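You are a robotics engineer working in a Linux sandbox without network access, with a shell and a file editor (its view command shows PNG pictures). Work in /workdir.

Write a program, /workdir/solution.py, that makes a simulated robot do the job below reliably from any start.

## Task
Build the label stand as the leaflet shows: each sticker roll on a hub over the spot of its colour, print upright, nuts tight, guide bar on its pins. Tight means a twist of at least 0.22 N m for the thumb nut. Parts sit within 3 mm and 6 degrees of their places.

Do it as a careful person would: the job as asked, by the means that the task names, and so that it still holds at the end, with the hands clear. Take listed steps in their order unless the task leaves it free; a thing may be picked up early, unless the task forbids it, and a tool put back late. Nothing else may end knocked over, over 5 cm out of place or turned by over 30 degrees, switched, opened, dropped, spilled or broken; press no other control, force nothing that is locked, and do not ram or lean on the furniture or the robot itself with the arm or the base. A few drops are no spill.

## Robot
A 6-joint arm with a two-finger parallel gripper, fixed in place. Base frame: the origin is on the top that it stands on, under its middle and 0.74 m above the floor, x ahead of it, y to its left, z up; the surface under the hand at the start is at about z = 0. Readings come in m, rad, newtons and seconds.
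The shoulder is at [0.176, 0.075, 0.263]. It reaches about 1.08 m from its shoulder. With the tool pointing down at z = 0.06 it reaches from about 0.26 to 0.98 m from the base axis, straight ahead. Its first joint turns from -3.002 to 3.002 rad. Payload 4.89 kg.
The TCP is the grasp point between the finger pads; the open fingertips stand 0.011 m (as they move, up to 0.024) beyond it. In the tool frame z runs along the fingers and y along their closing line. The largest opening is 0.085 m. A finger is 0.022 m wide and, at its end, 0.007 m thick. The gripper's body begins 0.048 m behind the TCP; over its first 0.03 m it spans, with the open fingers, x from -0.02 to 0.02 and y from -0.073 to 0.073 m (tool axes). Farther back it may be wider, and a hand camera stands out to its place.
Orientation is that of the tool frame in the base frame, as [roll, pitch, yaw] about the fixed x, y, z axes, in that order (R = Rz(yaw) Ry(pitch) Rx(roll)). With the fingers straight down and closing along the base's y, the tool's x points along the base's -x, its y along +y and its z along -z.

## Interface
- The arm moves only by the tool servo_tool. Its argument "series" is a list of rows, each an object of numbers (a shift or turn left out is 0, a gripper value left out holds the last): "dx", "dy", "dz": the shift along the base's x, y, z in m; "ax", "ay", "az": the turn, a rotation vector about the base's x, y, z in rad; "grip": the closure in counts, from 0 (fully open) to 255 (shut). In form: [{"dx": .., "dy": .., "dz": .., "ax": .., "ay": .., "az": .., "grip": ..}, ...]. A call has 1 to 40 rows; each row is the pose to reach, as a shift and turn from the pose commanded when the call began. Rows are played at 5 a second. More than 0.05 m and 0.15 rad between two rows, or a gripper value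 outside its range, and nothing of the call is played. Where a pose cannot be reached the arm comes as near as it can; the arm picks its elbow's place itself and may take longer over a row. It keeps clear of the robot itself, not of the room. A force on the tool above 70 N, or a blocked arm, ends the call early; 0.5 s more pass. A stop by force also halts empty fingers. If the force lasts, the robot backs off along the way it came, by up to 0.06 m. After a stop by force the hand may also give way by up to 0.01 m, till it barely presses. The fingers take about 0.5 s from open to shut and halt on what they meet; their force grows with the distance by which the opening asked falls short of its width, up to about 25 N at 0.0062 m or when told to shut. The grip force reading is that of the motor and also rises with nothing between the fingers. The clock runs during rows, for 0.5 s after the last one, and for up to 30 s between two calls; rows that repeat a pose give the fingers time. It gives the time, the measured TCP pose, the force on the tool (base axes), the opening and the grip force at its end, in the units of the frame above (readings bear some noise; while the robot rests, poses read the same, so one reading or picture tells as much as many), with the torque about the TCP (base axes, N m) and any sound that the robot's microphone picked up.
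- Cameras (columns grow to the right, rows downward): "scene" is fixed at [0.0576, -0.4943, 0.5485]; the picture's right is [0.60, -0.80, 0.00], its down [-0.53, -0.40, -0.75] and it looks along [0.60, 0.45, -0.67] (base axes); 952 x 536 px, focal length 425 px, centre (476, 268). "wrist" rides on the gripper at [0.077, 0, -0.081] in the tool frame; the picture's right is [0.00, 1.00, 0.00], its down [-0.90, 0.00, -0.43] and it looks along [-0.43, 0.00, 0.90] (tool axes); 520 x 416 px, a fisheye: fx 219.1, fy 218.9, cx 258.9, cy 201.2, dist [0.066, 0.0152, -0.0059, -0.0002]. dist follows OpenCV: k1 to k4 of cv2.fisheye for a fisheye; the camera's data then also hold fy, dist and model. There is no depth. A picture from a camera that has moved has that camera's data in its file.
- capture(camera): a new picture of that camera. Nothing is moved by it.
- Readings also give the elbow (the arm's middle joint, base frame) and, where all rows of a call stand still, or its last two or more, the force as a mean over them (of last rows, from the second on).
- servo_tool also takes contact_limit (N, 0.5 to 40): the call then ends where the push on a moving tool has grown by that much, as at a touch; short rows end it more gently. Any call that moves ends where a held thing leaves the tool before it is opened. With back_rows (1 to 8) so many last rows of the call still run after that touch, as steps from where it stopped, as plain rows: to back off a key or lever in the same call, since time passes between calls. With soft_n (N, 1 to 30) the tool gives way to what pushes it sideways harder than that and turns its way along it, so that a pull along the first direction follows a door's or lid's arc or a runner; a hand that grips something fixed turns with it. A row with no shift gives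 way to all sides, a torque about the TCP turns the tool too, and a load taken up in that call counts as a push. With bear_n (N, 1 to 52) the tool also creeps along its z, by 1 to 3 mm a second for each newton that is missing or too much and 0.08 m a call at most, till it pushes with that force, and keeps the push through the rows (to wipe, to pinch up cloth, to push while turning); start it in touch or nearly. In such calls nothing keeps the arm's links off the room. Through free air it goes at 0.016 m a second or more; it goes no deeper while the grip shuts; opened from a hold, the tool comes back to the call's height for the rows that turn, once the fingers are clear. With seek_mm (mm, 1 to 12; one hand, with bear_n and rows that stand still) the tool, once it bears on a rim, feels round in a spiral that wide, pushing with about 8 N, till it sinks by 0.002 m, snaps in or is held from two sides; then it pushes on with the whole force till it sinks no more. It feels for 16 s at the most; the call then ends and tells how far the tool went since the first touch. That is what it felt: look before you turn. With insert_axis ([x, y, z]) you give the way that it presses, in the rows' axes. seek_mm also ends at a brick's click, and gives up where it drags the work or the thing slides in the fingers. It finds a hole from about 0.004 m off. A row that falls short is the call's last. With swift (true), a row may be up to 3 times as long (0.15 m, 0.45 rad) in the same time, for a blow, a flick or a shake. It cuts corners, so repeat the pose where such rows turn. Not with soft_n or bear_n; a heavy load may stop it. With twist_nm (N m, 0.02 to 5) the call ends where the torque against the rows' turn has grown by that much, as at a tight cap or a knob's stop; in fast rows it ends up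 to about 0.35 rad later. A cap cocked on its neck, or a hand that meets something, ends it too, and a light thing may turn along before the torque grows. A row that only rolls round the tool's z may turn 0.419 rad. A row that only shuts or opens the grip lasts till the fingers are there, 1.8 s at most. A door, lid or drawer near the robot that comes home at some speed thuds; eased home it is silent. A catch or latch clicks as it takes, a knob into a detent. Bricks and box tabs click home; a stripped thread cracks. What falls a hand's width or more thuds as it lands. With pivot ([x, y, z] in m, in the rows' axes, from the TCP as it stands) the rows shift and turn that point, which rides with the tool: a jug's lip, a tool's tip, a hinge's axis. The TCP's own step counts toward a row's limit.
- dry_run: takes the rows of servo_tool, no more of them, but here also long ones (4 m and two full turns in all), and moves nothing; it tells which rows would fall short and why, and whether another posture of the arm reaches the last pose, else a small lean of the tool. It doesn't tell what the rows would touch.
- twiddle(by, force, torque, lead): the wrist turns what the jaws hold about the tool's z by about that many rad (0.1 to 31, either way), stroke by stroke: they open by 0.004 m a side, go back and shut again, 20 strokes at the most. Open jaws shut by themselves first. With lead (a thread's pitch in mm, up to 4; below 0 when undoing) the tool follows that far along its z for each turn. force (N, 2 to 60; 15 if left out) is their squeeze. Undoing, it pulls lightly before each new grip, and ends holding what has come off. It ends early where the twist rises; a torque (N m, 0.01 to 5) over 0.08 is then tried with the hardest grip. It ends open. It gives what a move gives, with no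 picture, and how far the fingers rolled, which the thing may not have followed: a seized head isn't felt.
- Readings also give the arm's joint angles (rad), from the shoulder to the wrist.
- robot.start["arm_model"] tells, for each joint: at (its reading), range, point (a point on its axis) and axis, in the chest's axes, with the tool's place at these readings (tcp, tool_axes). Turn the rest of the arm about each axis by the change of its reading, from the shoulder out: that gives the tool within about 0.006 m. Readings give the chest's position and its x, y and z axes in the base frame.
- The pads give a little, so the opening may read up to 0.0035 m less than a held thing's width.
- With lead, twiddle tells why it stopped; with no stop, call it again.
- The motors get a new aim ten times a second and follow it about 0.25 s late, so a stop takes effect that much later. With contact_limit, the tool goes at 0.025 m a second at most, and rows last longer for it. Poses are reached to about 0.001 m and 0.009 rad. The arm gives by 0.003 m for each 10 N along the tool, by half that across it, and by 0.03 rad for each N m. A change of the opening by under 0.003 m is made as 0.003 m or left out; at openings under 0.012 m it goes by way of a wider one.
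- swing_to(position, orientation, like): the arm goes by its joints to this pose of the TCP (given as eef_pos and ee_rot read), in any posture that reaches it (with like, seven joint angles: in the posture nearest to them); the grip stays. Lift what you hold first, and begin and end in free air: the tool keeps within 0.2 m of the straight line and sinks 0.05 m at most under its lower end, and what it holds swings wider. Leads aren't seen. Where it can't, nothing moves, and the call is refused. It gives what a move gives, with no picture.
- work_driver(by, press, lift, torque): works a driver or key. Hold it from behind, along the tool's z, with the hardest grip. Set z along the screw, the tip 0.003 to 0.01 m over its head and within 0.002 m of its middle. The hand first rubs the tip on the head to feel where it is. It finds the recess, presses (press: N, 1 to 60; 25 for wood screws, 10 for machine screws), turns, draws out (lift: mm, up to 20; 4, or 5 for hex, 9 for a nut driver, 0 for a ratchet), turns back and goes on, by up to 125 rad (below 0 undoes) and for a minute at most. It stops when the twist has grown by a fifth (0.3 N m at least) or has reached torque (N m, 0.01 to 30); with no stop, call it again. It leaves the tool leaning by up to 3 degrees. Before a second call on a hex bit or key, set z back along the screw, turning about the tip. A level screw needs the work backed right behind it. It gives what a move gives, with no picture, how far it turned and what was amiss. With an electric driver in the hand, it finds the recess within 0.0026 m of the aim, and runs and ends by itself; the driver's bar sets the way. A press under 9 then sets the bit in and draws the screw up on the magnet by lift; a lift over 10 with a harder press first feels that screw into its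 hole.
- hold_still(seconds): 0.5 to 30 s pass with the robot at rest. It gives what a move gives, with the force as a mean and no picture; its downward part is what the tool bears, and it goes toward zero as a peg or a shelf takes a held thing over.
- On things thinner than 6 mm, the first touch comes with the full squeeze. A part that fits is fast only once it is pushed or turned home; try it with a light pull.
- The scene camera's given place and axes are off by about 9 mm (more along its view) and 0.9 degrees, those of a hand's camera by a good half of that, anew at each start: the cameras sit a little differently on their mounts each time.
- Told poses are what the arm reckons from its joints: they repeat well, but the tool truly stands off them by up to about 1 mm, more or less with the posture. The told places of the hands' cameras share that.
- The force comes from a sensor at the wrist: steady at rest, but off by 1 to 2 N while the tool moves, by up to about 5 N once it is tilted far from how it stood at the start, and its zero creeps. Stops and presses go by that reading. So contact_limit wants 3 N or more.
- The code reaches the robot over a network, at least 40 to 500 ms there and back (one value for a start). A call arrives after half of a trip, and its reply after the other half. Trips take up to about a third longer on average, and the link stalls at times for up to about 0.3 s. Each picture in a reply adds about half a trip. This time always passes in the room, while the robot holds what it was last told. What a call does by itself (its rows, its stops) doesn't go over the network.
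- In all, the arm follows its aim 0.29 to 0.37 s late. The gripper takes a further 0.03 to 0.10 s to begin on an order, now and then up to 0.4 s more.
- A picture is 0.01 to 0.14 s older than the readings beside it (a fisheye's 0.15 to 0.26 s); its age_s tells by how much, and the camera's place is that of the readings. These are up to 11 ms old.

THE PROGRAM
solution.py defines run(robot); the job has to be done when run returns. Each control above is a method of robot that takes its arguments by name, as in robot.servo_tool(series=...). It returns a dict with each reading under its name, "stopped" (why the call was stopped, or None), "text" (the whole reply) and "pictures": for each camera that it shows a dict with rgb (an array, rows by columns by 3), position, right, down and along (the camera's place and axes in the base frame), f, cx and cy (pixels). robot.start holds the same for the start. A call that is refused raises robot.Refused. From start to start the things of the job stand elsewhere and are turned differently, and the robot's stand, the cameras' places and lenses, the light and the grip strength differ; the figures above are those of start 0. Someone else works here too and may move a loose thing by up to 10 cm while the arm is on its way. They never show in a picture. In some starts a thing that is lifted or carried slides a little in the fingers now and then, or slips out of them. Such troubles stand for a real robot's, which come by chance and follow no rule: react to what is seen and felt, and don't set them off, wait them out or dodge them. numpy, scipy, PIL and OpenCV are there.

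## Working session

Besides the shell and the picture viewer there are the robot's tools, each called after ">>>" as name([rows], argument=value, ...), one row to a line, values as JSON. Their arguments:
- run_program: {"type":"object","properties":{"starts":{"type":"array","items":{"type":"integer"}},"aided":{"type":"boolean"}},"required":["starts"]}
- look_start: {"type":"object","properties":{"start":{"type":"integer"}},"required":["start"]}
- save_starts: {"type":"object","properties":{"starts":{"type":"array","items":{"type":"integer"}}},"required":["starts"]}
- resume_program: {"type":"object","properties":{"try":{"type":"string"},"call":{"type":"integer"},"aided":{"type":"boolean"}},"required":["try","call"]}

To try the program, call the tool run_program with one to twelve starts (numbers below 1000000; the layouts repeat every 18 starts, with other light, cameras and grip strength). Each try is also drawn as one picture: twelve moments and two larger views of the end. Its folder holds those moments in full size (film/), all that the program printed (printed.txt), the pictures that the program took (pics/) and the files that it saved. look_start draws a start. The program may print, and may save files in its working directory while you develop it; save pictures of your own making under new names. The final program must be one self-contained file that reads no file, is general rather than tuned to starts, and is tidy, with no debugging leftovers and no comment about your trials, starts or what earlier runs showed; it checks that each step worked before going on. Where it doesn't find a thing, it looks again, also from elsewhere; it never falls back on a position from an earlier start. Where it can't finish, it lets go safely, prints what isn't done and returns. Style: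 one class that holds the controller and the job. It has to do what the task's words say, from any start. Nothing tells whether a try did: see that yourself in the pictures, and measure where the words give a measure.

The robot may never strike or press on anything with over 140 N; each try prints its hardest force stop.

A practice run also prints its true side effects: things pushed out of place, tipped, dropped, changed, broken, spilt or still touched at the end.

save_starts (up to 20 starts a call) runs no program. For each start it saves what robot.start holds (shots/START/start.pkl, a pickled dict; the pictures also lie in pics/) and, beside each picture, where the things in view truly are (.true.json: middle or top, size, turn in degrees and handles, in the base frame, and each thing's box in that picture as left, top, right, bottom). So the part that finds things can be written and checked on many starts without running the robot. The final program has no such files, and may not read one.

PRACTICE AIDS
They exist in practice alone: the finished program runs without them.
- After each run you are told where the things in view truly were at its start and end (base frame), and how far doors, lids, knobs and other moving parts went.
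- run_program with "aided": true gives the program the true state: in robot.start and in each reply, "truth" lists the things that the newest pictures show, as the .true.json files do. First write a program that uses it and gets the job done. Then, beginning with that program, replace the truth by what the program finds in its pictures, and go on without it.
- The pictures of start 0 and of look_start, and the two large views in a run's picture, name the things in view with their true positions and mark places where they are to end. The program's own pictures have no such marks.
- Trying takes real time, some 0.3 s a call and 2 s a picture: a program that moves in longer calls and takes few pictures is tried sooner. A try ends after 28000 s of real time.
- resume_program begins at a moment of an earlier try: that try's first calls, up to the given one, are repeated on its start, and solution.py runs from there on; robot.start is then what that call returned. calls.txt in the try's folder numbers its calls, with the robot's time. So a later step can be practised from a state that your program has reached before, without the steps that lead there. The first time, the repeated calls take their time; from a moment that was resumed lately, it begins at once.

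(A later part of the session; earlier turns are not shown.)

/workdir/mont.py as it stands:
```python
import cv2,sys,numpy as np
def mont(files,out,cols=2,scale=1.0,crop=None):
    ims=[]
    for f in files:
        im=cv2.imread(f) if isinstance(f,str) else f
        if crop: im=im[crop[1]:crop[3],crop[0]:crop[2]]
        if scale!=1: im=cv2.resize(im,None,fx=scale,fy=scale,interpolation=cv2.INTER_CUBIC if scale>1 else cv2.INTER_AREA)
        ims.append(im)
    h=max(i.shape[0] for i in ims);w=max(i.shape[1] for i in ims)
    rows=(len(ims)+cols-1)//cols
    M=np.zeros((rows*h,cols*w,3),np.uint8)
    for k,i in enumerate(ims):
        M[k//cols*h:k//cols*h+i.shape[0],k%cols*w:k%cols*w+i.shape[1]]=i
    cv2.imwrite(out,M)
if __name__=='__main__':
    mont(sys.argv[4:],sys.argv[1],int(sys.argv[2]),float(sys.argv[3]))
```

View /workdir/view/a.png

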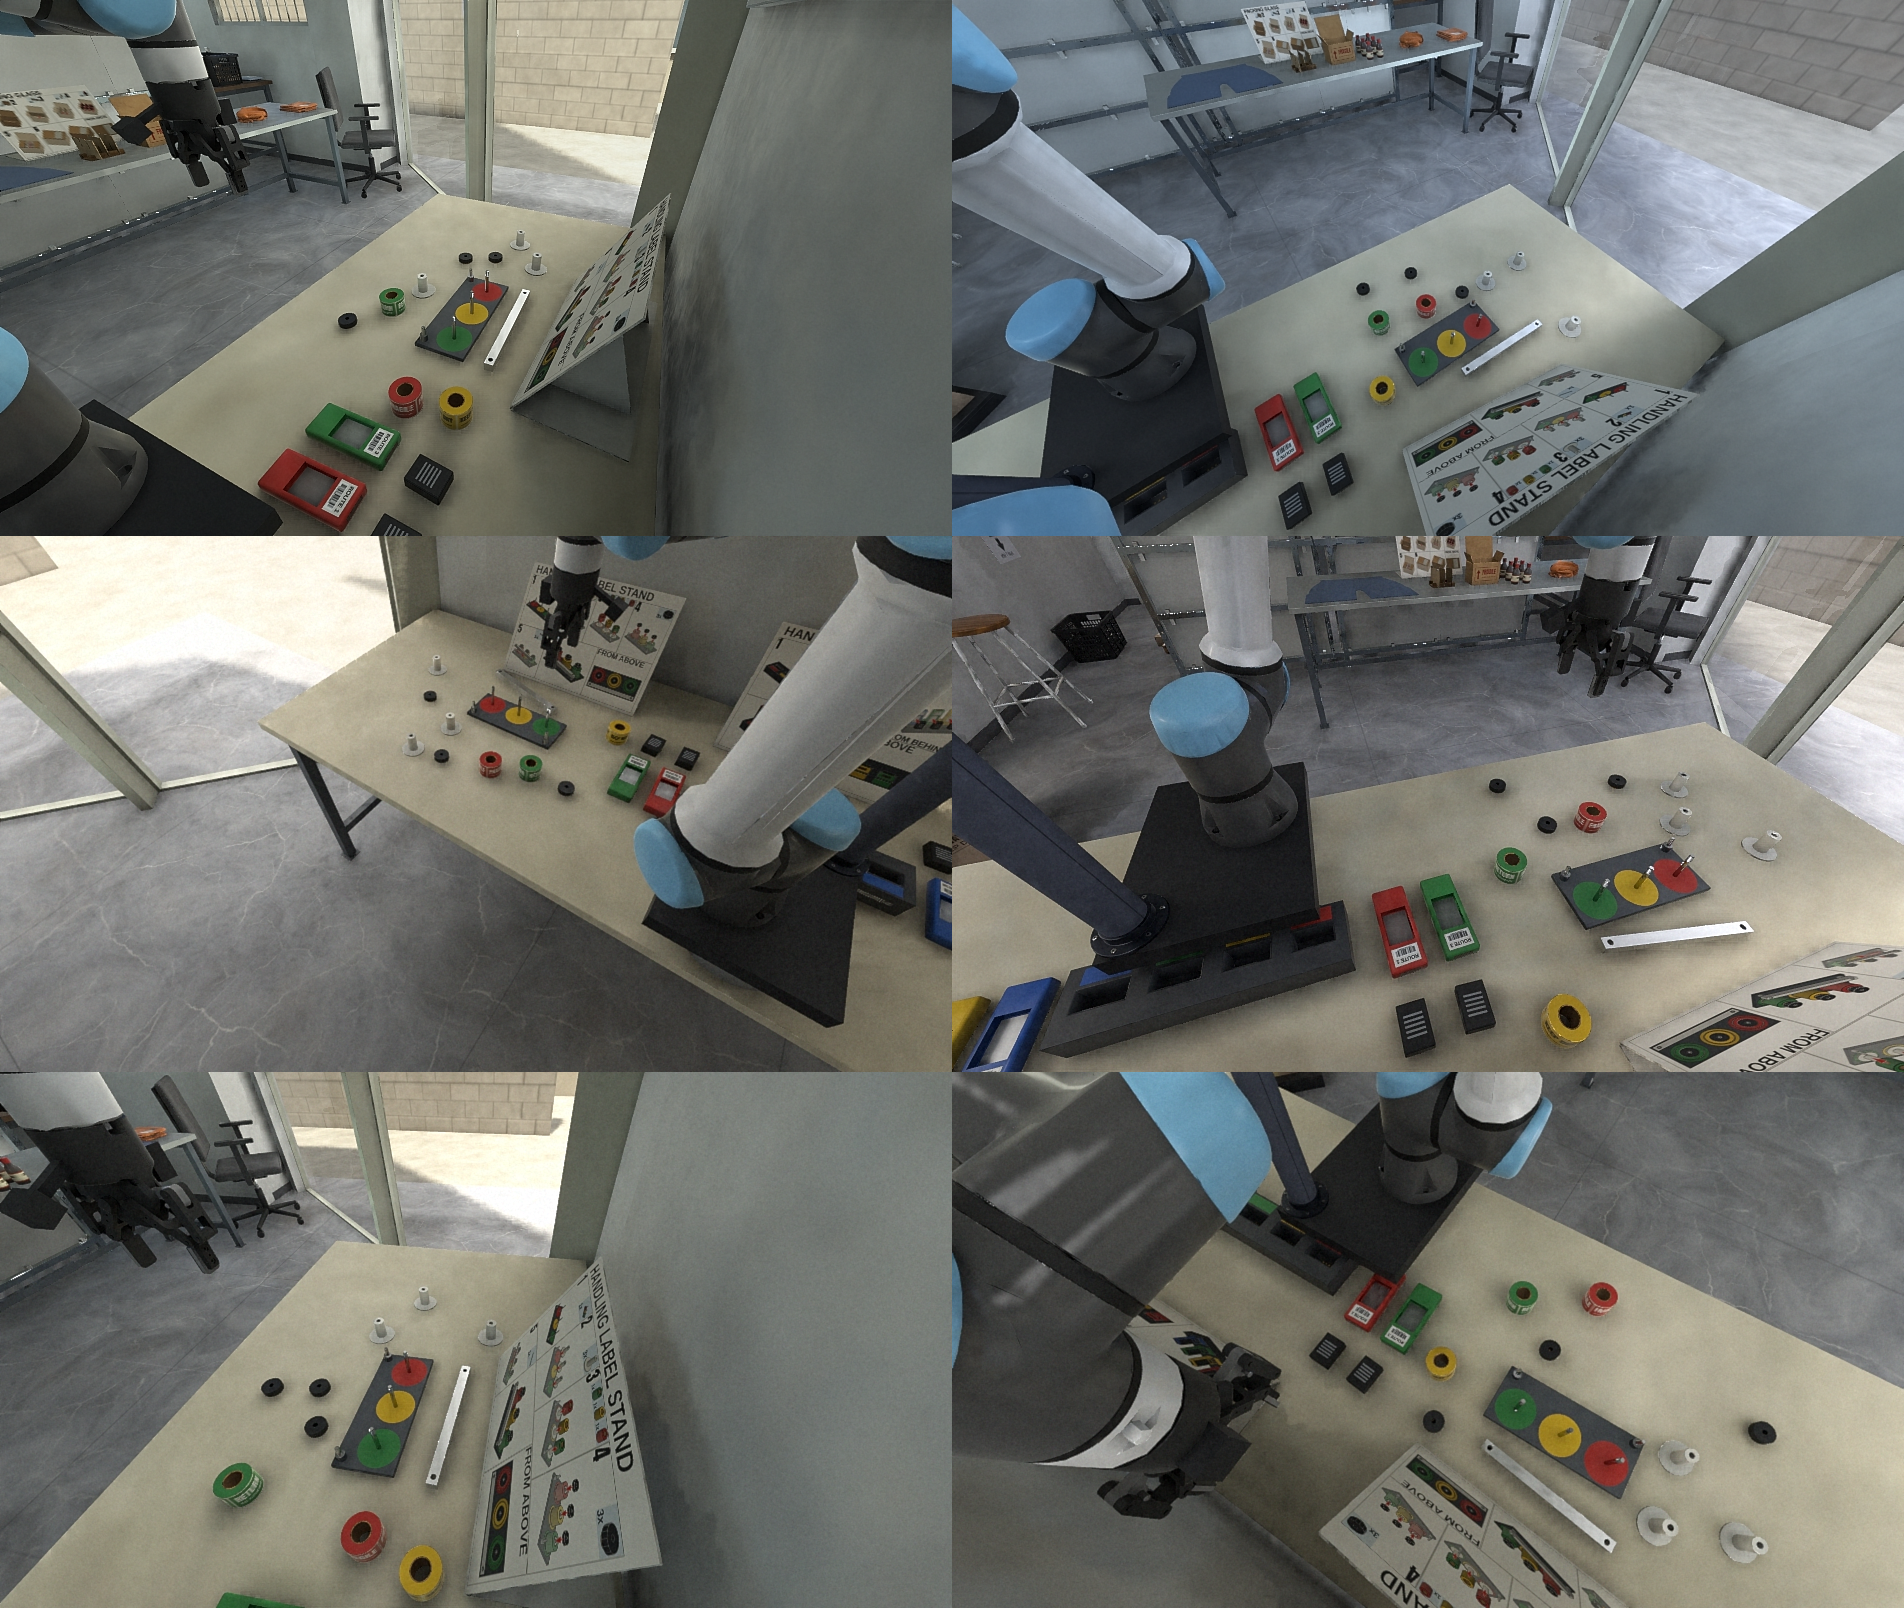

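View /workdir/view/b.png

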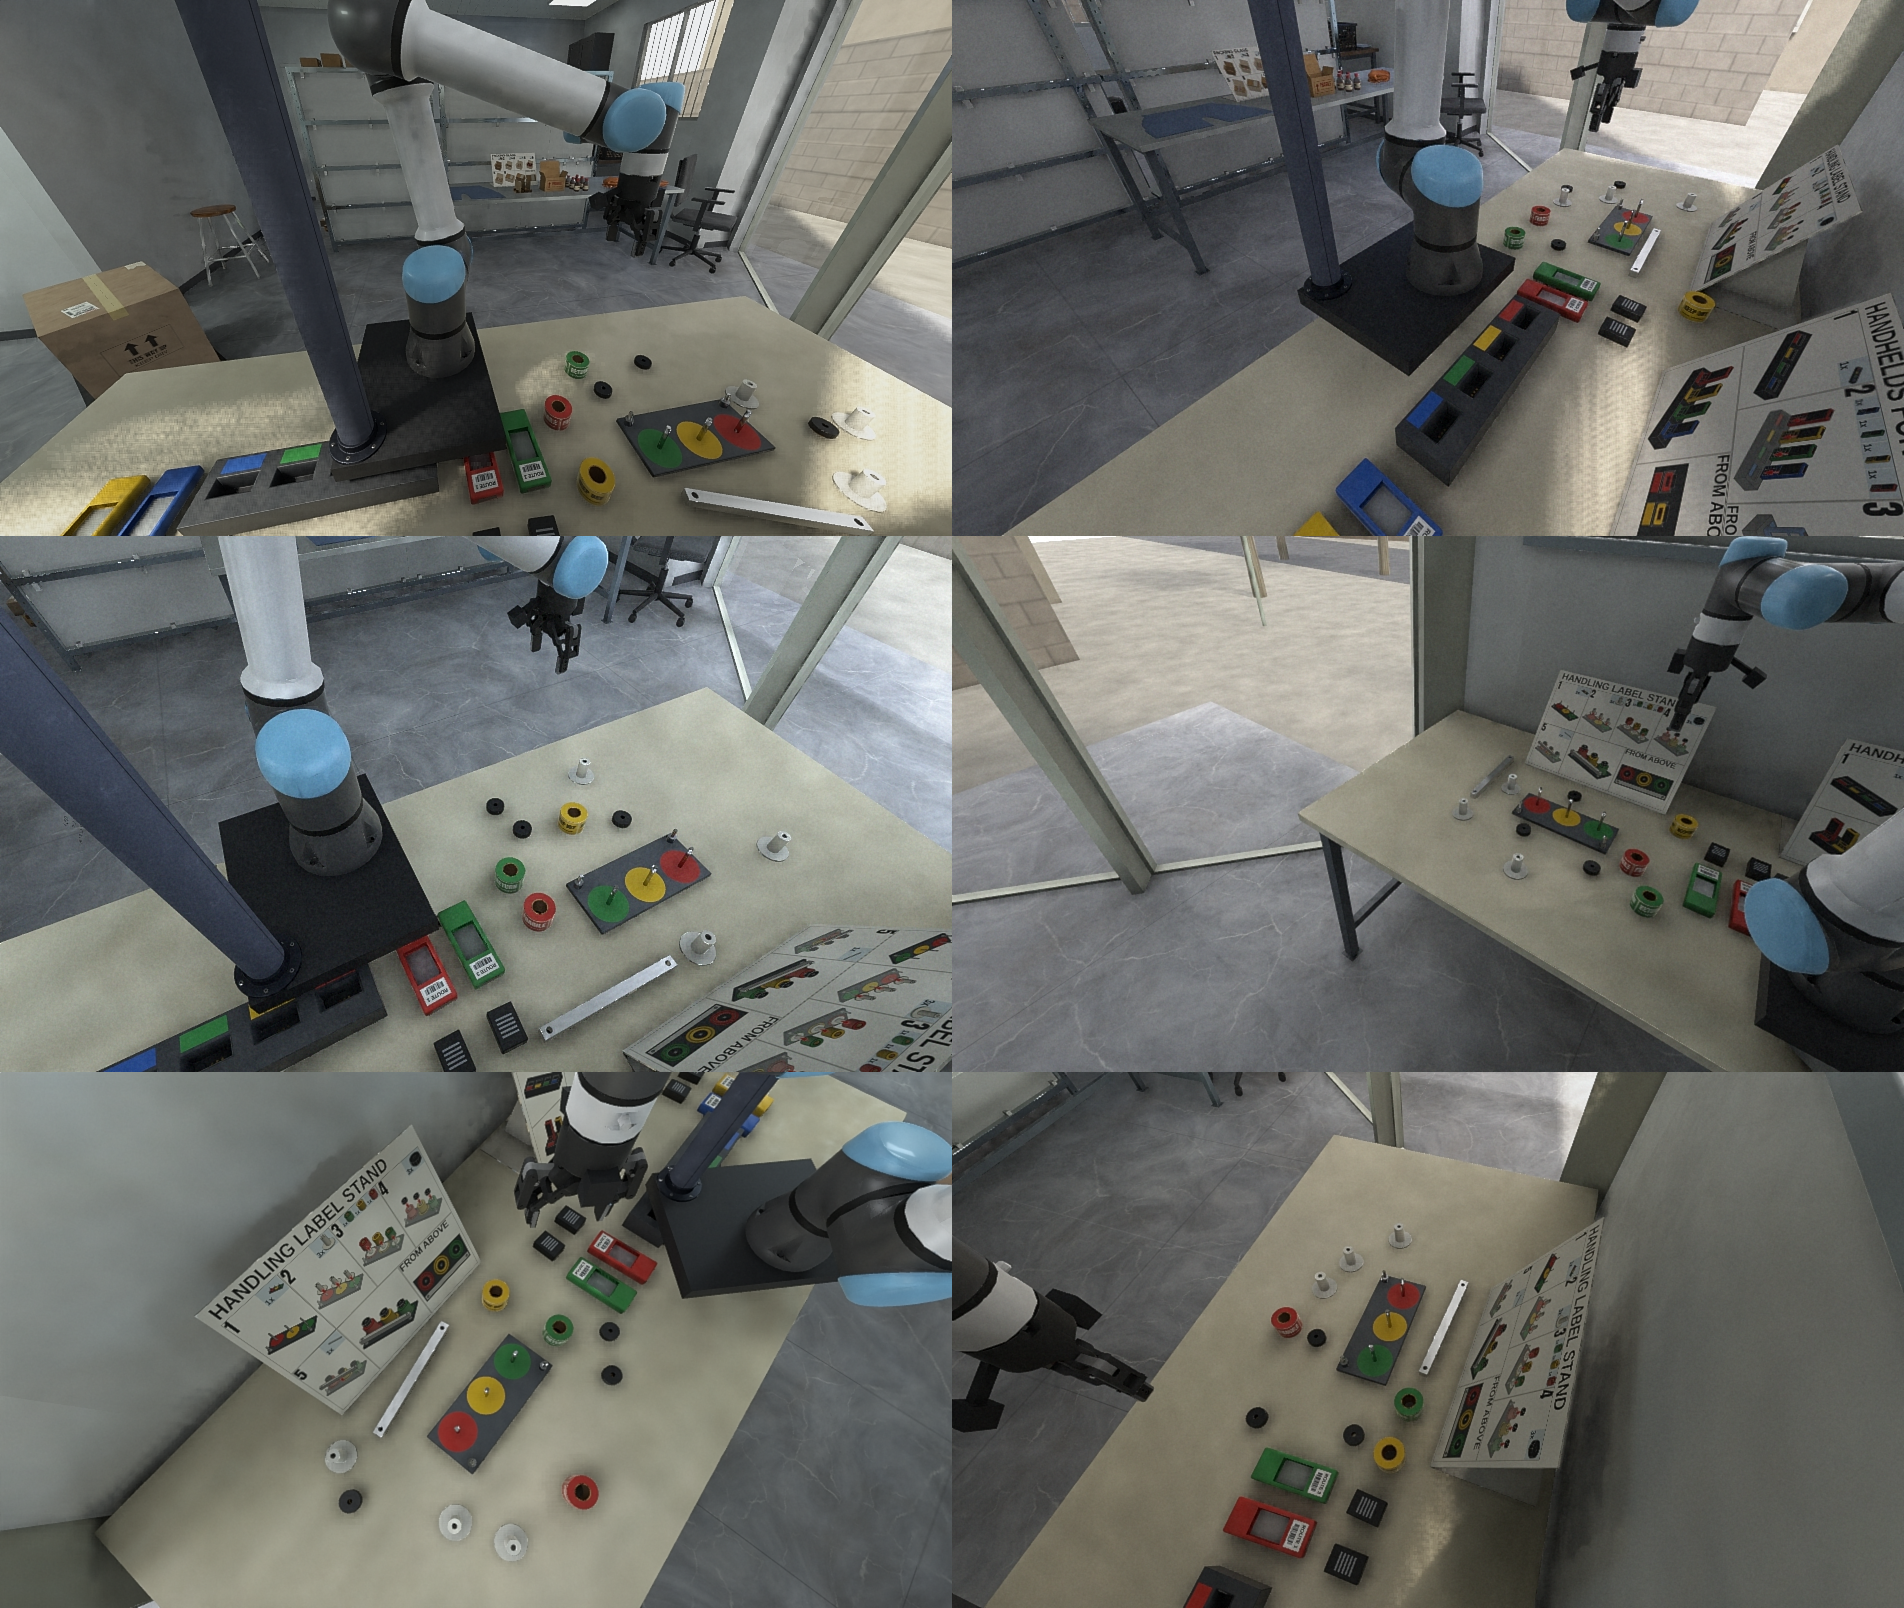

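View /workdir/view/c.png

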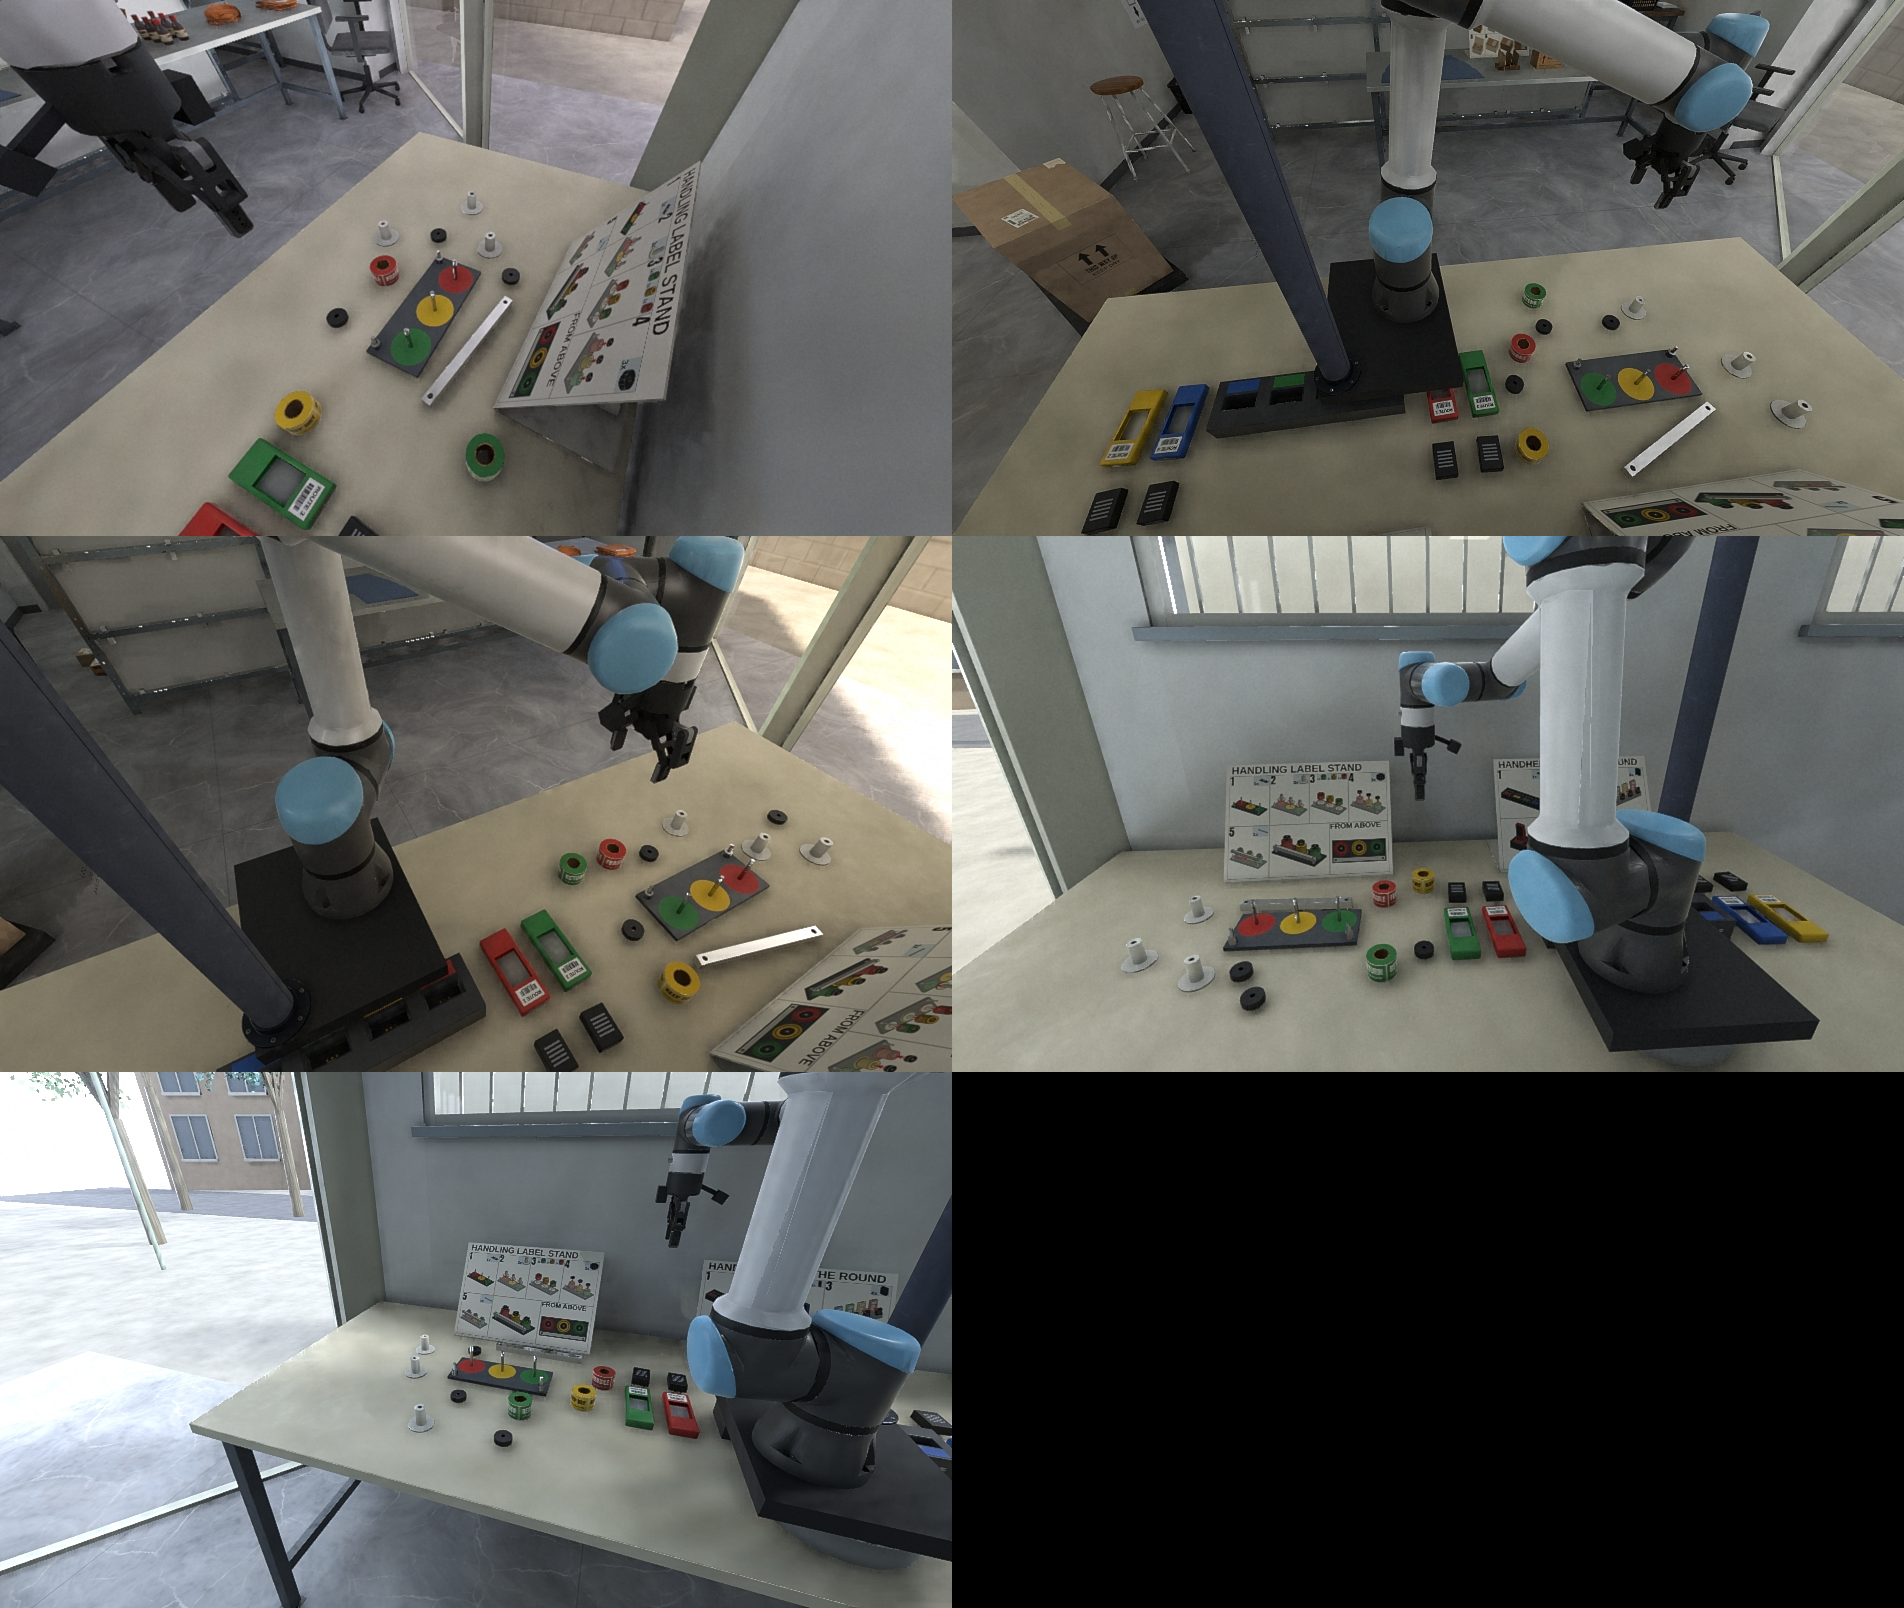

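```bash
cd /workdir; python3 - <<'E'
import cv2,json,numpy as np
from mont import mont
ims=[]
for s in range(18):
    im=cv2.imread(f'shots/{s}/pics/000_scene.png')
    for t in json.load(open(f'shots/{s}/pics/000_scene.true.json'))['things']:
        if t['name']=='sticker roll':
            l,tp,r,b=t['box'];cx,cy=(l+r)//2,(tp+b)//2;h=max(r-l,b-tp)//2+4
            c=im[max(0,cy-h):cy+h,max(0,cx-h):cx+h]
            ims.append(cv2.resize(c,(160,160),interpolation=cv2.INTER_CUBIC))
mont(ims,'view/a.png',9)
im=cv2.imread('shots/11/pics/000_scene.png')
src=np.float32([[196,238],[414,54],[481,208],[343,343]])
H=cv2.getPerspectiveTransform(src,np.float32([[0,0],[1260,0],[1260,890],[0,890]]))
cv2.imwrite('view/b.png',cv2.warpPerspective(im,H,(1260,890),flags=cv2.INTER_CUBIC))
E
```

```text
(no output)
```

View /workdir/view/a.png

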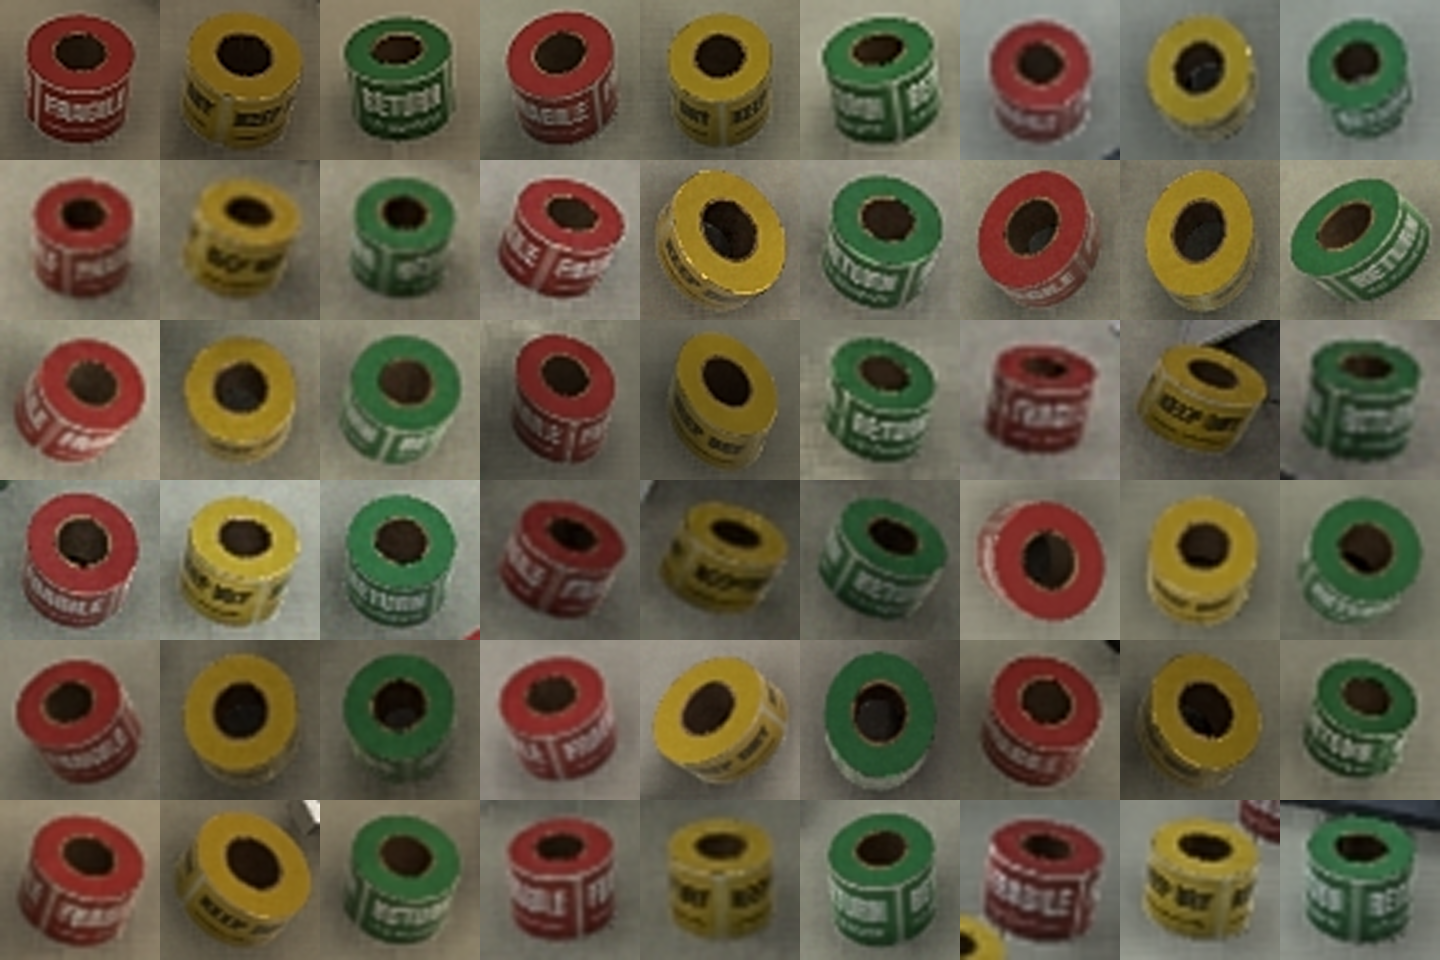

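View /workdir/view/b.png

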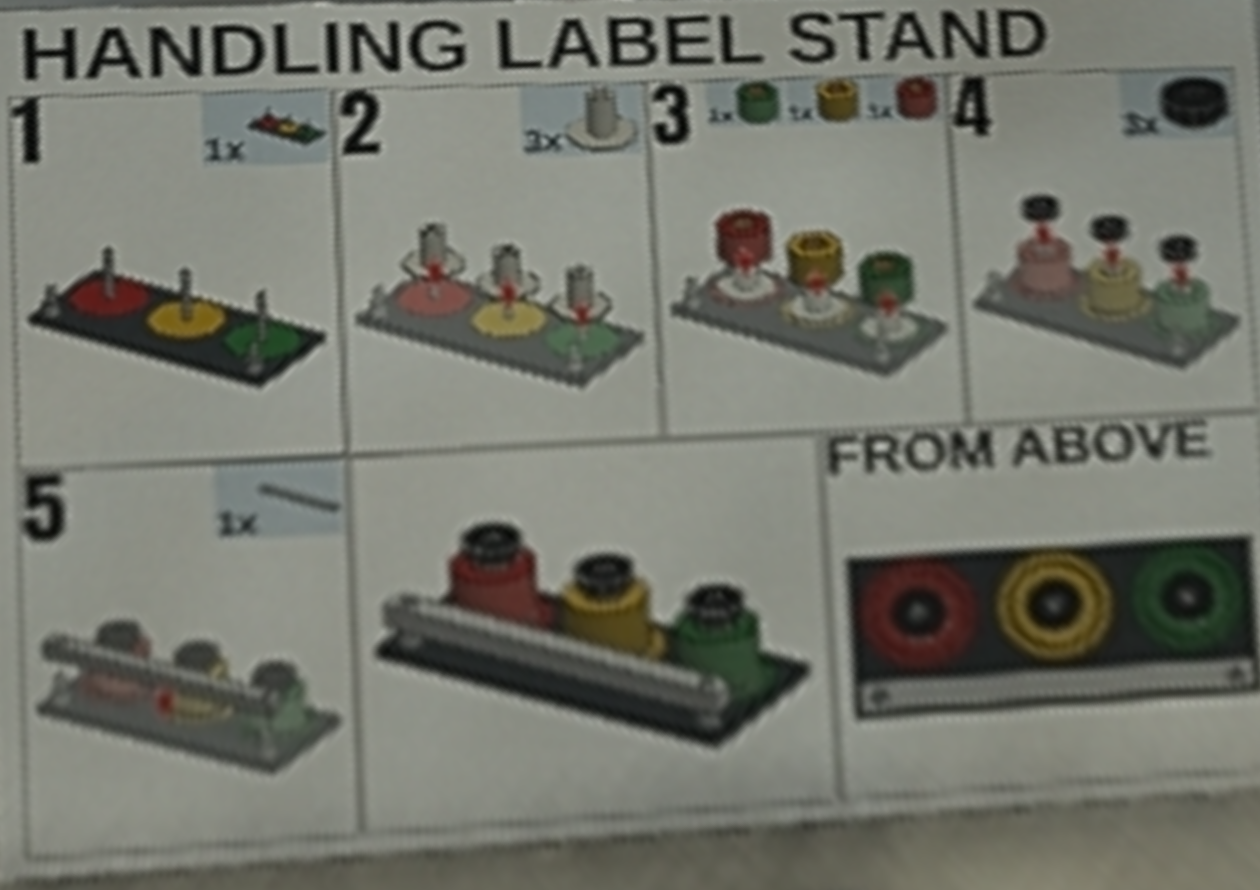

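```bash
cd /workdir; python3 mont.py view/a.png 3 1 shots/{0,1,3,7,8,11}/pics/000_wrist.png
python3 - <<'E'
import json,pickle,numpy as np,cv2
from mont import mont
ims=[]
for s in range(18):
    d=pickle.load(open(f'shots/{s}/start.pkl','rb'))
    T={}
    for c in('scene','wrist'):
        for t in json.load(open(f'shots/{s}/pics/000_{c}.true.json'))['things']:
            T[(t['name'],tuple(t['centre']))]=t
    parts=[t for t in T.values() if t['name'] in('roll hub','sticker roll','thumb nut','guide bar')]
    P=np.array([t['centre'][:2] for t in parts]); r=np.hypot(P[:,0]-0.06,P[:,1])
    w=d['pictures']['wrist']
    from scipy.spatial.transform import Rotation as R
    Rt=R.from_euler('xyz',d['ee_rot']).as_matrix()
    print(s,r.min().round(3),r.max().round(3),d['arm_model']['point'][0],(Rt.T@(w['position']-d['eef_pos'])).round(4),(Rt.T@w['along']).round(4),w['f'],w['cx'],w['cy'],w['dist'],d['joint angles'])
    im=np.full((380,440,3),255,np.uint8);c0=P.mean(0)
    f=lambda p:(int(220+(p[0]-c0[0])*450),int(170-(p[1]-c0[1])*450))
    for t in T.values():
        if t['name'] in('roll hub','sticker roll','thumb nut'):
            cv2.circle(im,f(t['centre']),int(t['size'][0]*225),{'roll hub':(180,180,180),'sticker roll':(0,0,255),'thumb nut':(0,0,0)}[t['name']],-1)
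        else:
            a=np.radians(t['yaw']);u=np.array([np.cos(a),np.sin(a)]);v=np.array([-u[1],u[0]])
            cv2.polylines(im,[np.array([f(np.array(t['centre'][:2])+i*u*t['size'][0]/2+j*v*t['size'][1]/2) for i,j in((1,1),(1,-1),(-1,-1),(-1,1))])],True,(255,0,0))
    cv2.drawMarker(im,f(d['eef_pos']),(0,150,0));cv2.putText(im,str(s),(5,20),0,.7,(0,0,0),2);cv2.rectangle(im,(0,0),(439,379),(0,0,0))
    ims.append(im)
mont(ims,'view/b.png',5,0.85)
E
```

```text
0 0.445 0.964 [0.06, 0.0, 0.0] [ 0.0765  0.0008 -0.0812] [-0.4305 -0.0012  0.9026] 219.1 258.9 201.2 [ 0.066   0.0152 -0.0059 -0.0002] [-0.998, 0.276, 0.0, 1.632, 1.909, 1.571, -0.998]
1 0.393 0.944 [0.06, 0.0, 0.0] [ 0.0764  0.0009 -0.0815] [-0.43   -0.0011  0.9028] 219.1 258.9 201.2 [ 0.066   0.0152 -0.0059 -0.0002] [-0.047, -0.295, 0.0, 2.126, 1.827, 1.571, -0.049]
2 0.458 0.957 [0.06, 0.0, 0.0] [ 0.0765  0.0007 -0.0813] [-4.293e-01  4.000e-04  9.032e-01] 219.1 258.9 201.2 [ 0.066   0.0152 -0.0059 -0.0002] [-1.398, 0.302, 0.0, 1.543, 1.845, 1.571, -1.396]
3 0.363 0.967 [0.06, 0.0, 0.0] [ 0.0768  0.0006 -0.0813] [-0.4307 -0.0022  0.9025] 219.1 258.9 201.2 [ 0.066   0.0152 -0.0059 -0.0002] [-0.674, -0.047, 0.0, 1.991, 1.946, 1.571, -0.675]
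4 0.461 0.965 [0.06, 0.0, 0.0] [ 0.0764  0.001  -0.0811] [-0.432   0.001   0.9019] 219.1 258.9 201.2 [ 0.066   0.0152 -0.0059 -0.0002] [-0.265, 0.257, 0.0, 1.705, 1.96, 1.571, -0.265]
5 0.35 0.878 [0.06, 0.0, 0.0] [ 0.0764  0.0009 -0.0815] [-4.305e-01 -3.000e-04  9.026e-01] 219.1 258.9 201.2 [ 0.066   0.0152 -0.0059 -0.0002] [-0.405, 0.002, 0.0, 1.885, 1.885, 1.571, -0.403]
6 0.307 0.831 [0.06, 0.0, 0.0] [ 0.0764  0.0008 -0.0811] [-0.4303 -0.0016  0.9027] 219.1 258.9 201.2 [ 0.066   0.0152 -0.0059 -0.0002] [-1.541, 0.173, 0.0, 1.716, 1.89, 1.571, -1.541]
7 0.263 0.848 [0.06, 0.0, 0.0] [ 0.0767  0.001  -0.0816] [-0.4312 -0.002   0.9022] 219.1 258.9 201.2 [ 0.066   0.0152 -0.0059 -0.0002] [-0.25, -0.175, 0.0, 2.073, 1.899, 1.571, -0.25]
8 0.324 0.923 [0.06, 0.0, 0.0] [ 0.0765  0.0007 -0.0811] [-4.301e-01 -5.000e-04  9.028e-01] 219.1 258.9 201.2 [ 0.066   0.0152 -0.0059 -0.0002] [1.126, 0.084, 0.0, 1.878, 1.962, 1.571, 1.126]
9 0.301 0.828 [0.06, 0.0, 0.0] [ 0.0768  0.0006 -0.081 ] [-4.312e-01 -5.000e-04  9.022e-01] 219.1 258.9 201.2 [ 0.066   0.0152 -0.0059 -0.0002] [0.009, 0.157, 0.0, 1.951, 2.108, 1.571, 0.01]
10 0.285 0.826 [0.06, 0.0, 0.0] [ 0.0766  0.0012 -0.0813] [-4.303e-01  2.000e-04  9.027e-01] 219.1 258.9 201.2 [ 0.066   0.0152 -0.0059 -0.0002] [-0.902, -0.138, 0.0, 1.95, 1.81, 1.571, -0.902]
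11 0.367 0.946 [0.06, 0.0, 0.0] [ 0.0767  0.001  -0.0812] [-4.318e-01  2.000e-04  9.020e-01] 219.1 258.9 201.2 [ 0.066   0.0152 -0.0059 -0.0002] [-1.761, 0.021, 0.0, 1.925, 1.944, 1.571, -1.759]
12 0.47 0.994 [0.06, 0.0, 0.0] [ 0.0765  0.001  -0.0812] [-0.4304 -0.0017  0.9026] 219.1 258.9 201.2 [ 0.066   0.0152 -0.0059 -0.0002] [-0.469, -0.161, 0.0, 2.208, 2.047, 1.571, -0.468]
13 0.41 0.962 [0.06, 0.0, 0.0] [ 0.0765  0.0011 -0.0811] [-0.4295 -0.0023  0.903 ] 219.1 258.9 201.2 [ 0.066   0.0152 -0.0059 -0.0002] [-0.557, -0.026, 0.0, 1.918, 1.892, 1.571, -0.557]
14 0.28 0.82 [0.06, 0.0, 0.0] [ 0.0765  0.0008 -0.0813] [-4.305e-01 -4.000e-04  9.026e-01] 219.1 258.9 201.2 [ 0.066   0.0152 -0.0059 -0.0002] [-0.164, 0.103, 0.0, 1.829, 1.932, 1.571, -0.164]
15 0.428 0.97 [0.06, 0.0, 0.0] [ 0.0767  0.0006 -0.0815] [-4.316e-01  7.000e-04  9.020e-01] 219.1 258.9 201.2 [ 0.066   0.0152 -0.0059 -0.0002] [-0.562, 0.007, 0.0, 1.941, 1.948, 1.571, -0.562]
16 0.34 0.859 [0.06, 0.0, 0.0] [ 0.0765  0.0011 -0.0814] [-4.305e-01  3.000e-04  9.026e-01] 219.1 258.9 201.2 [ 0.066   0.0152 -0.0059 -0.0002] [-1.19, 0.136, 0.0, 1.974, 2.11, 1.571, -1.19]
17 0.394 0.877 [0.06, 0.0, 0.0] [ 0.0768  0.0008 -0.0812] [-4.299e-01  7.000e-04  9.029e-01] 219.1 258.9 201.2 [ 0.066   0.0152 -0.0059 -0.0002] [-1.412, -0.017, 0.0, 1.861, 1.843, 1.571, -1.412]
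```

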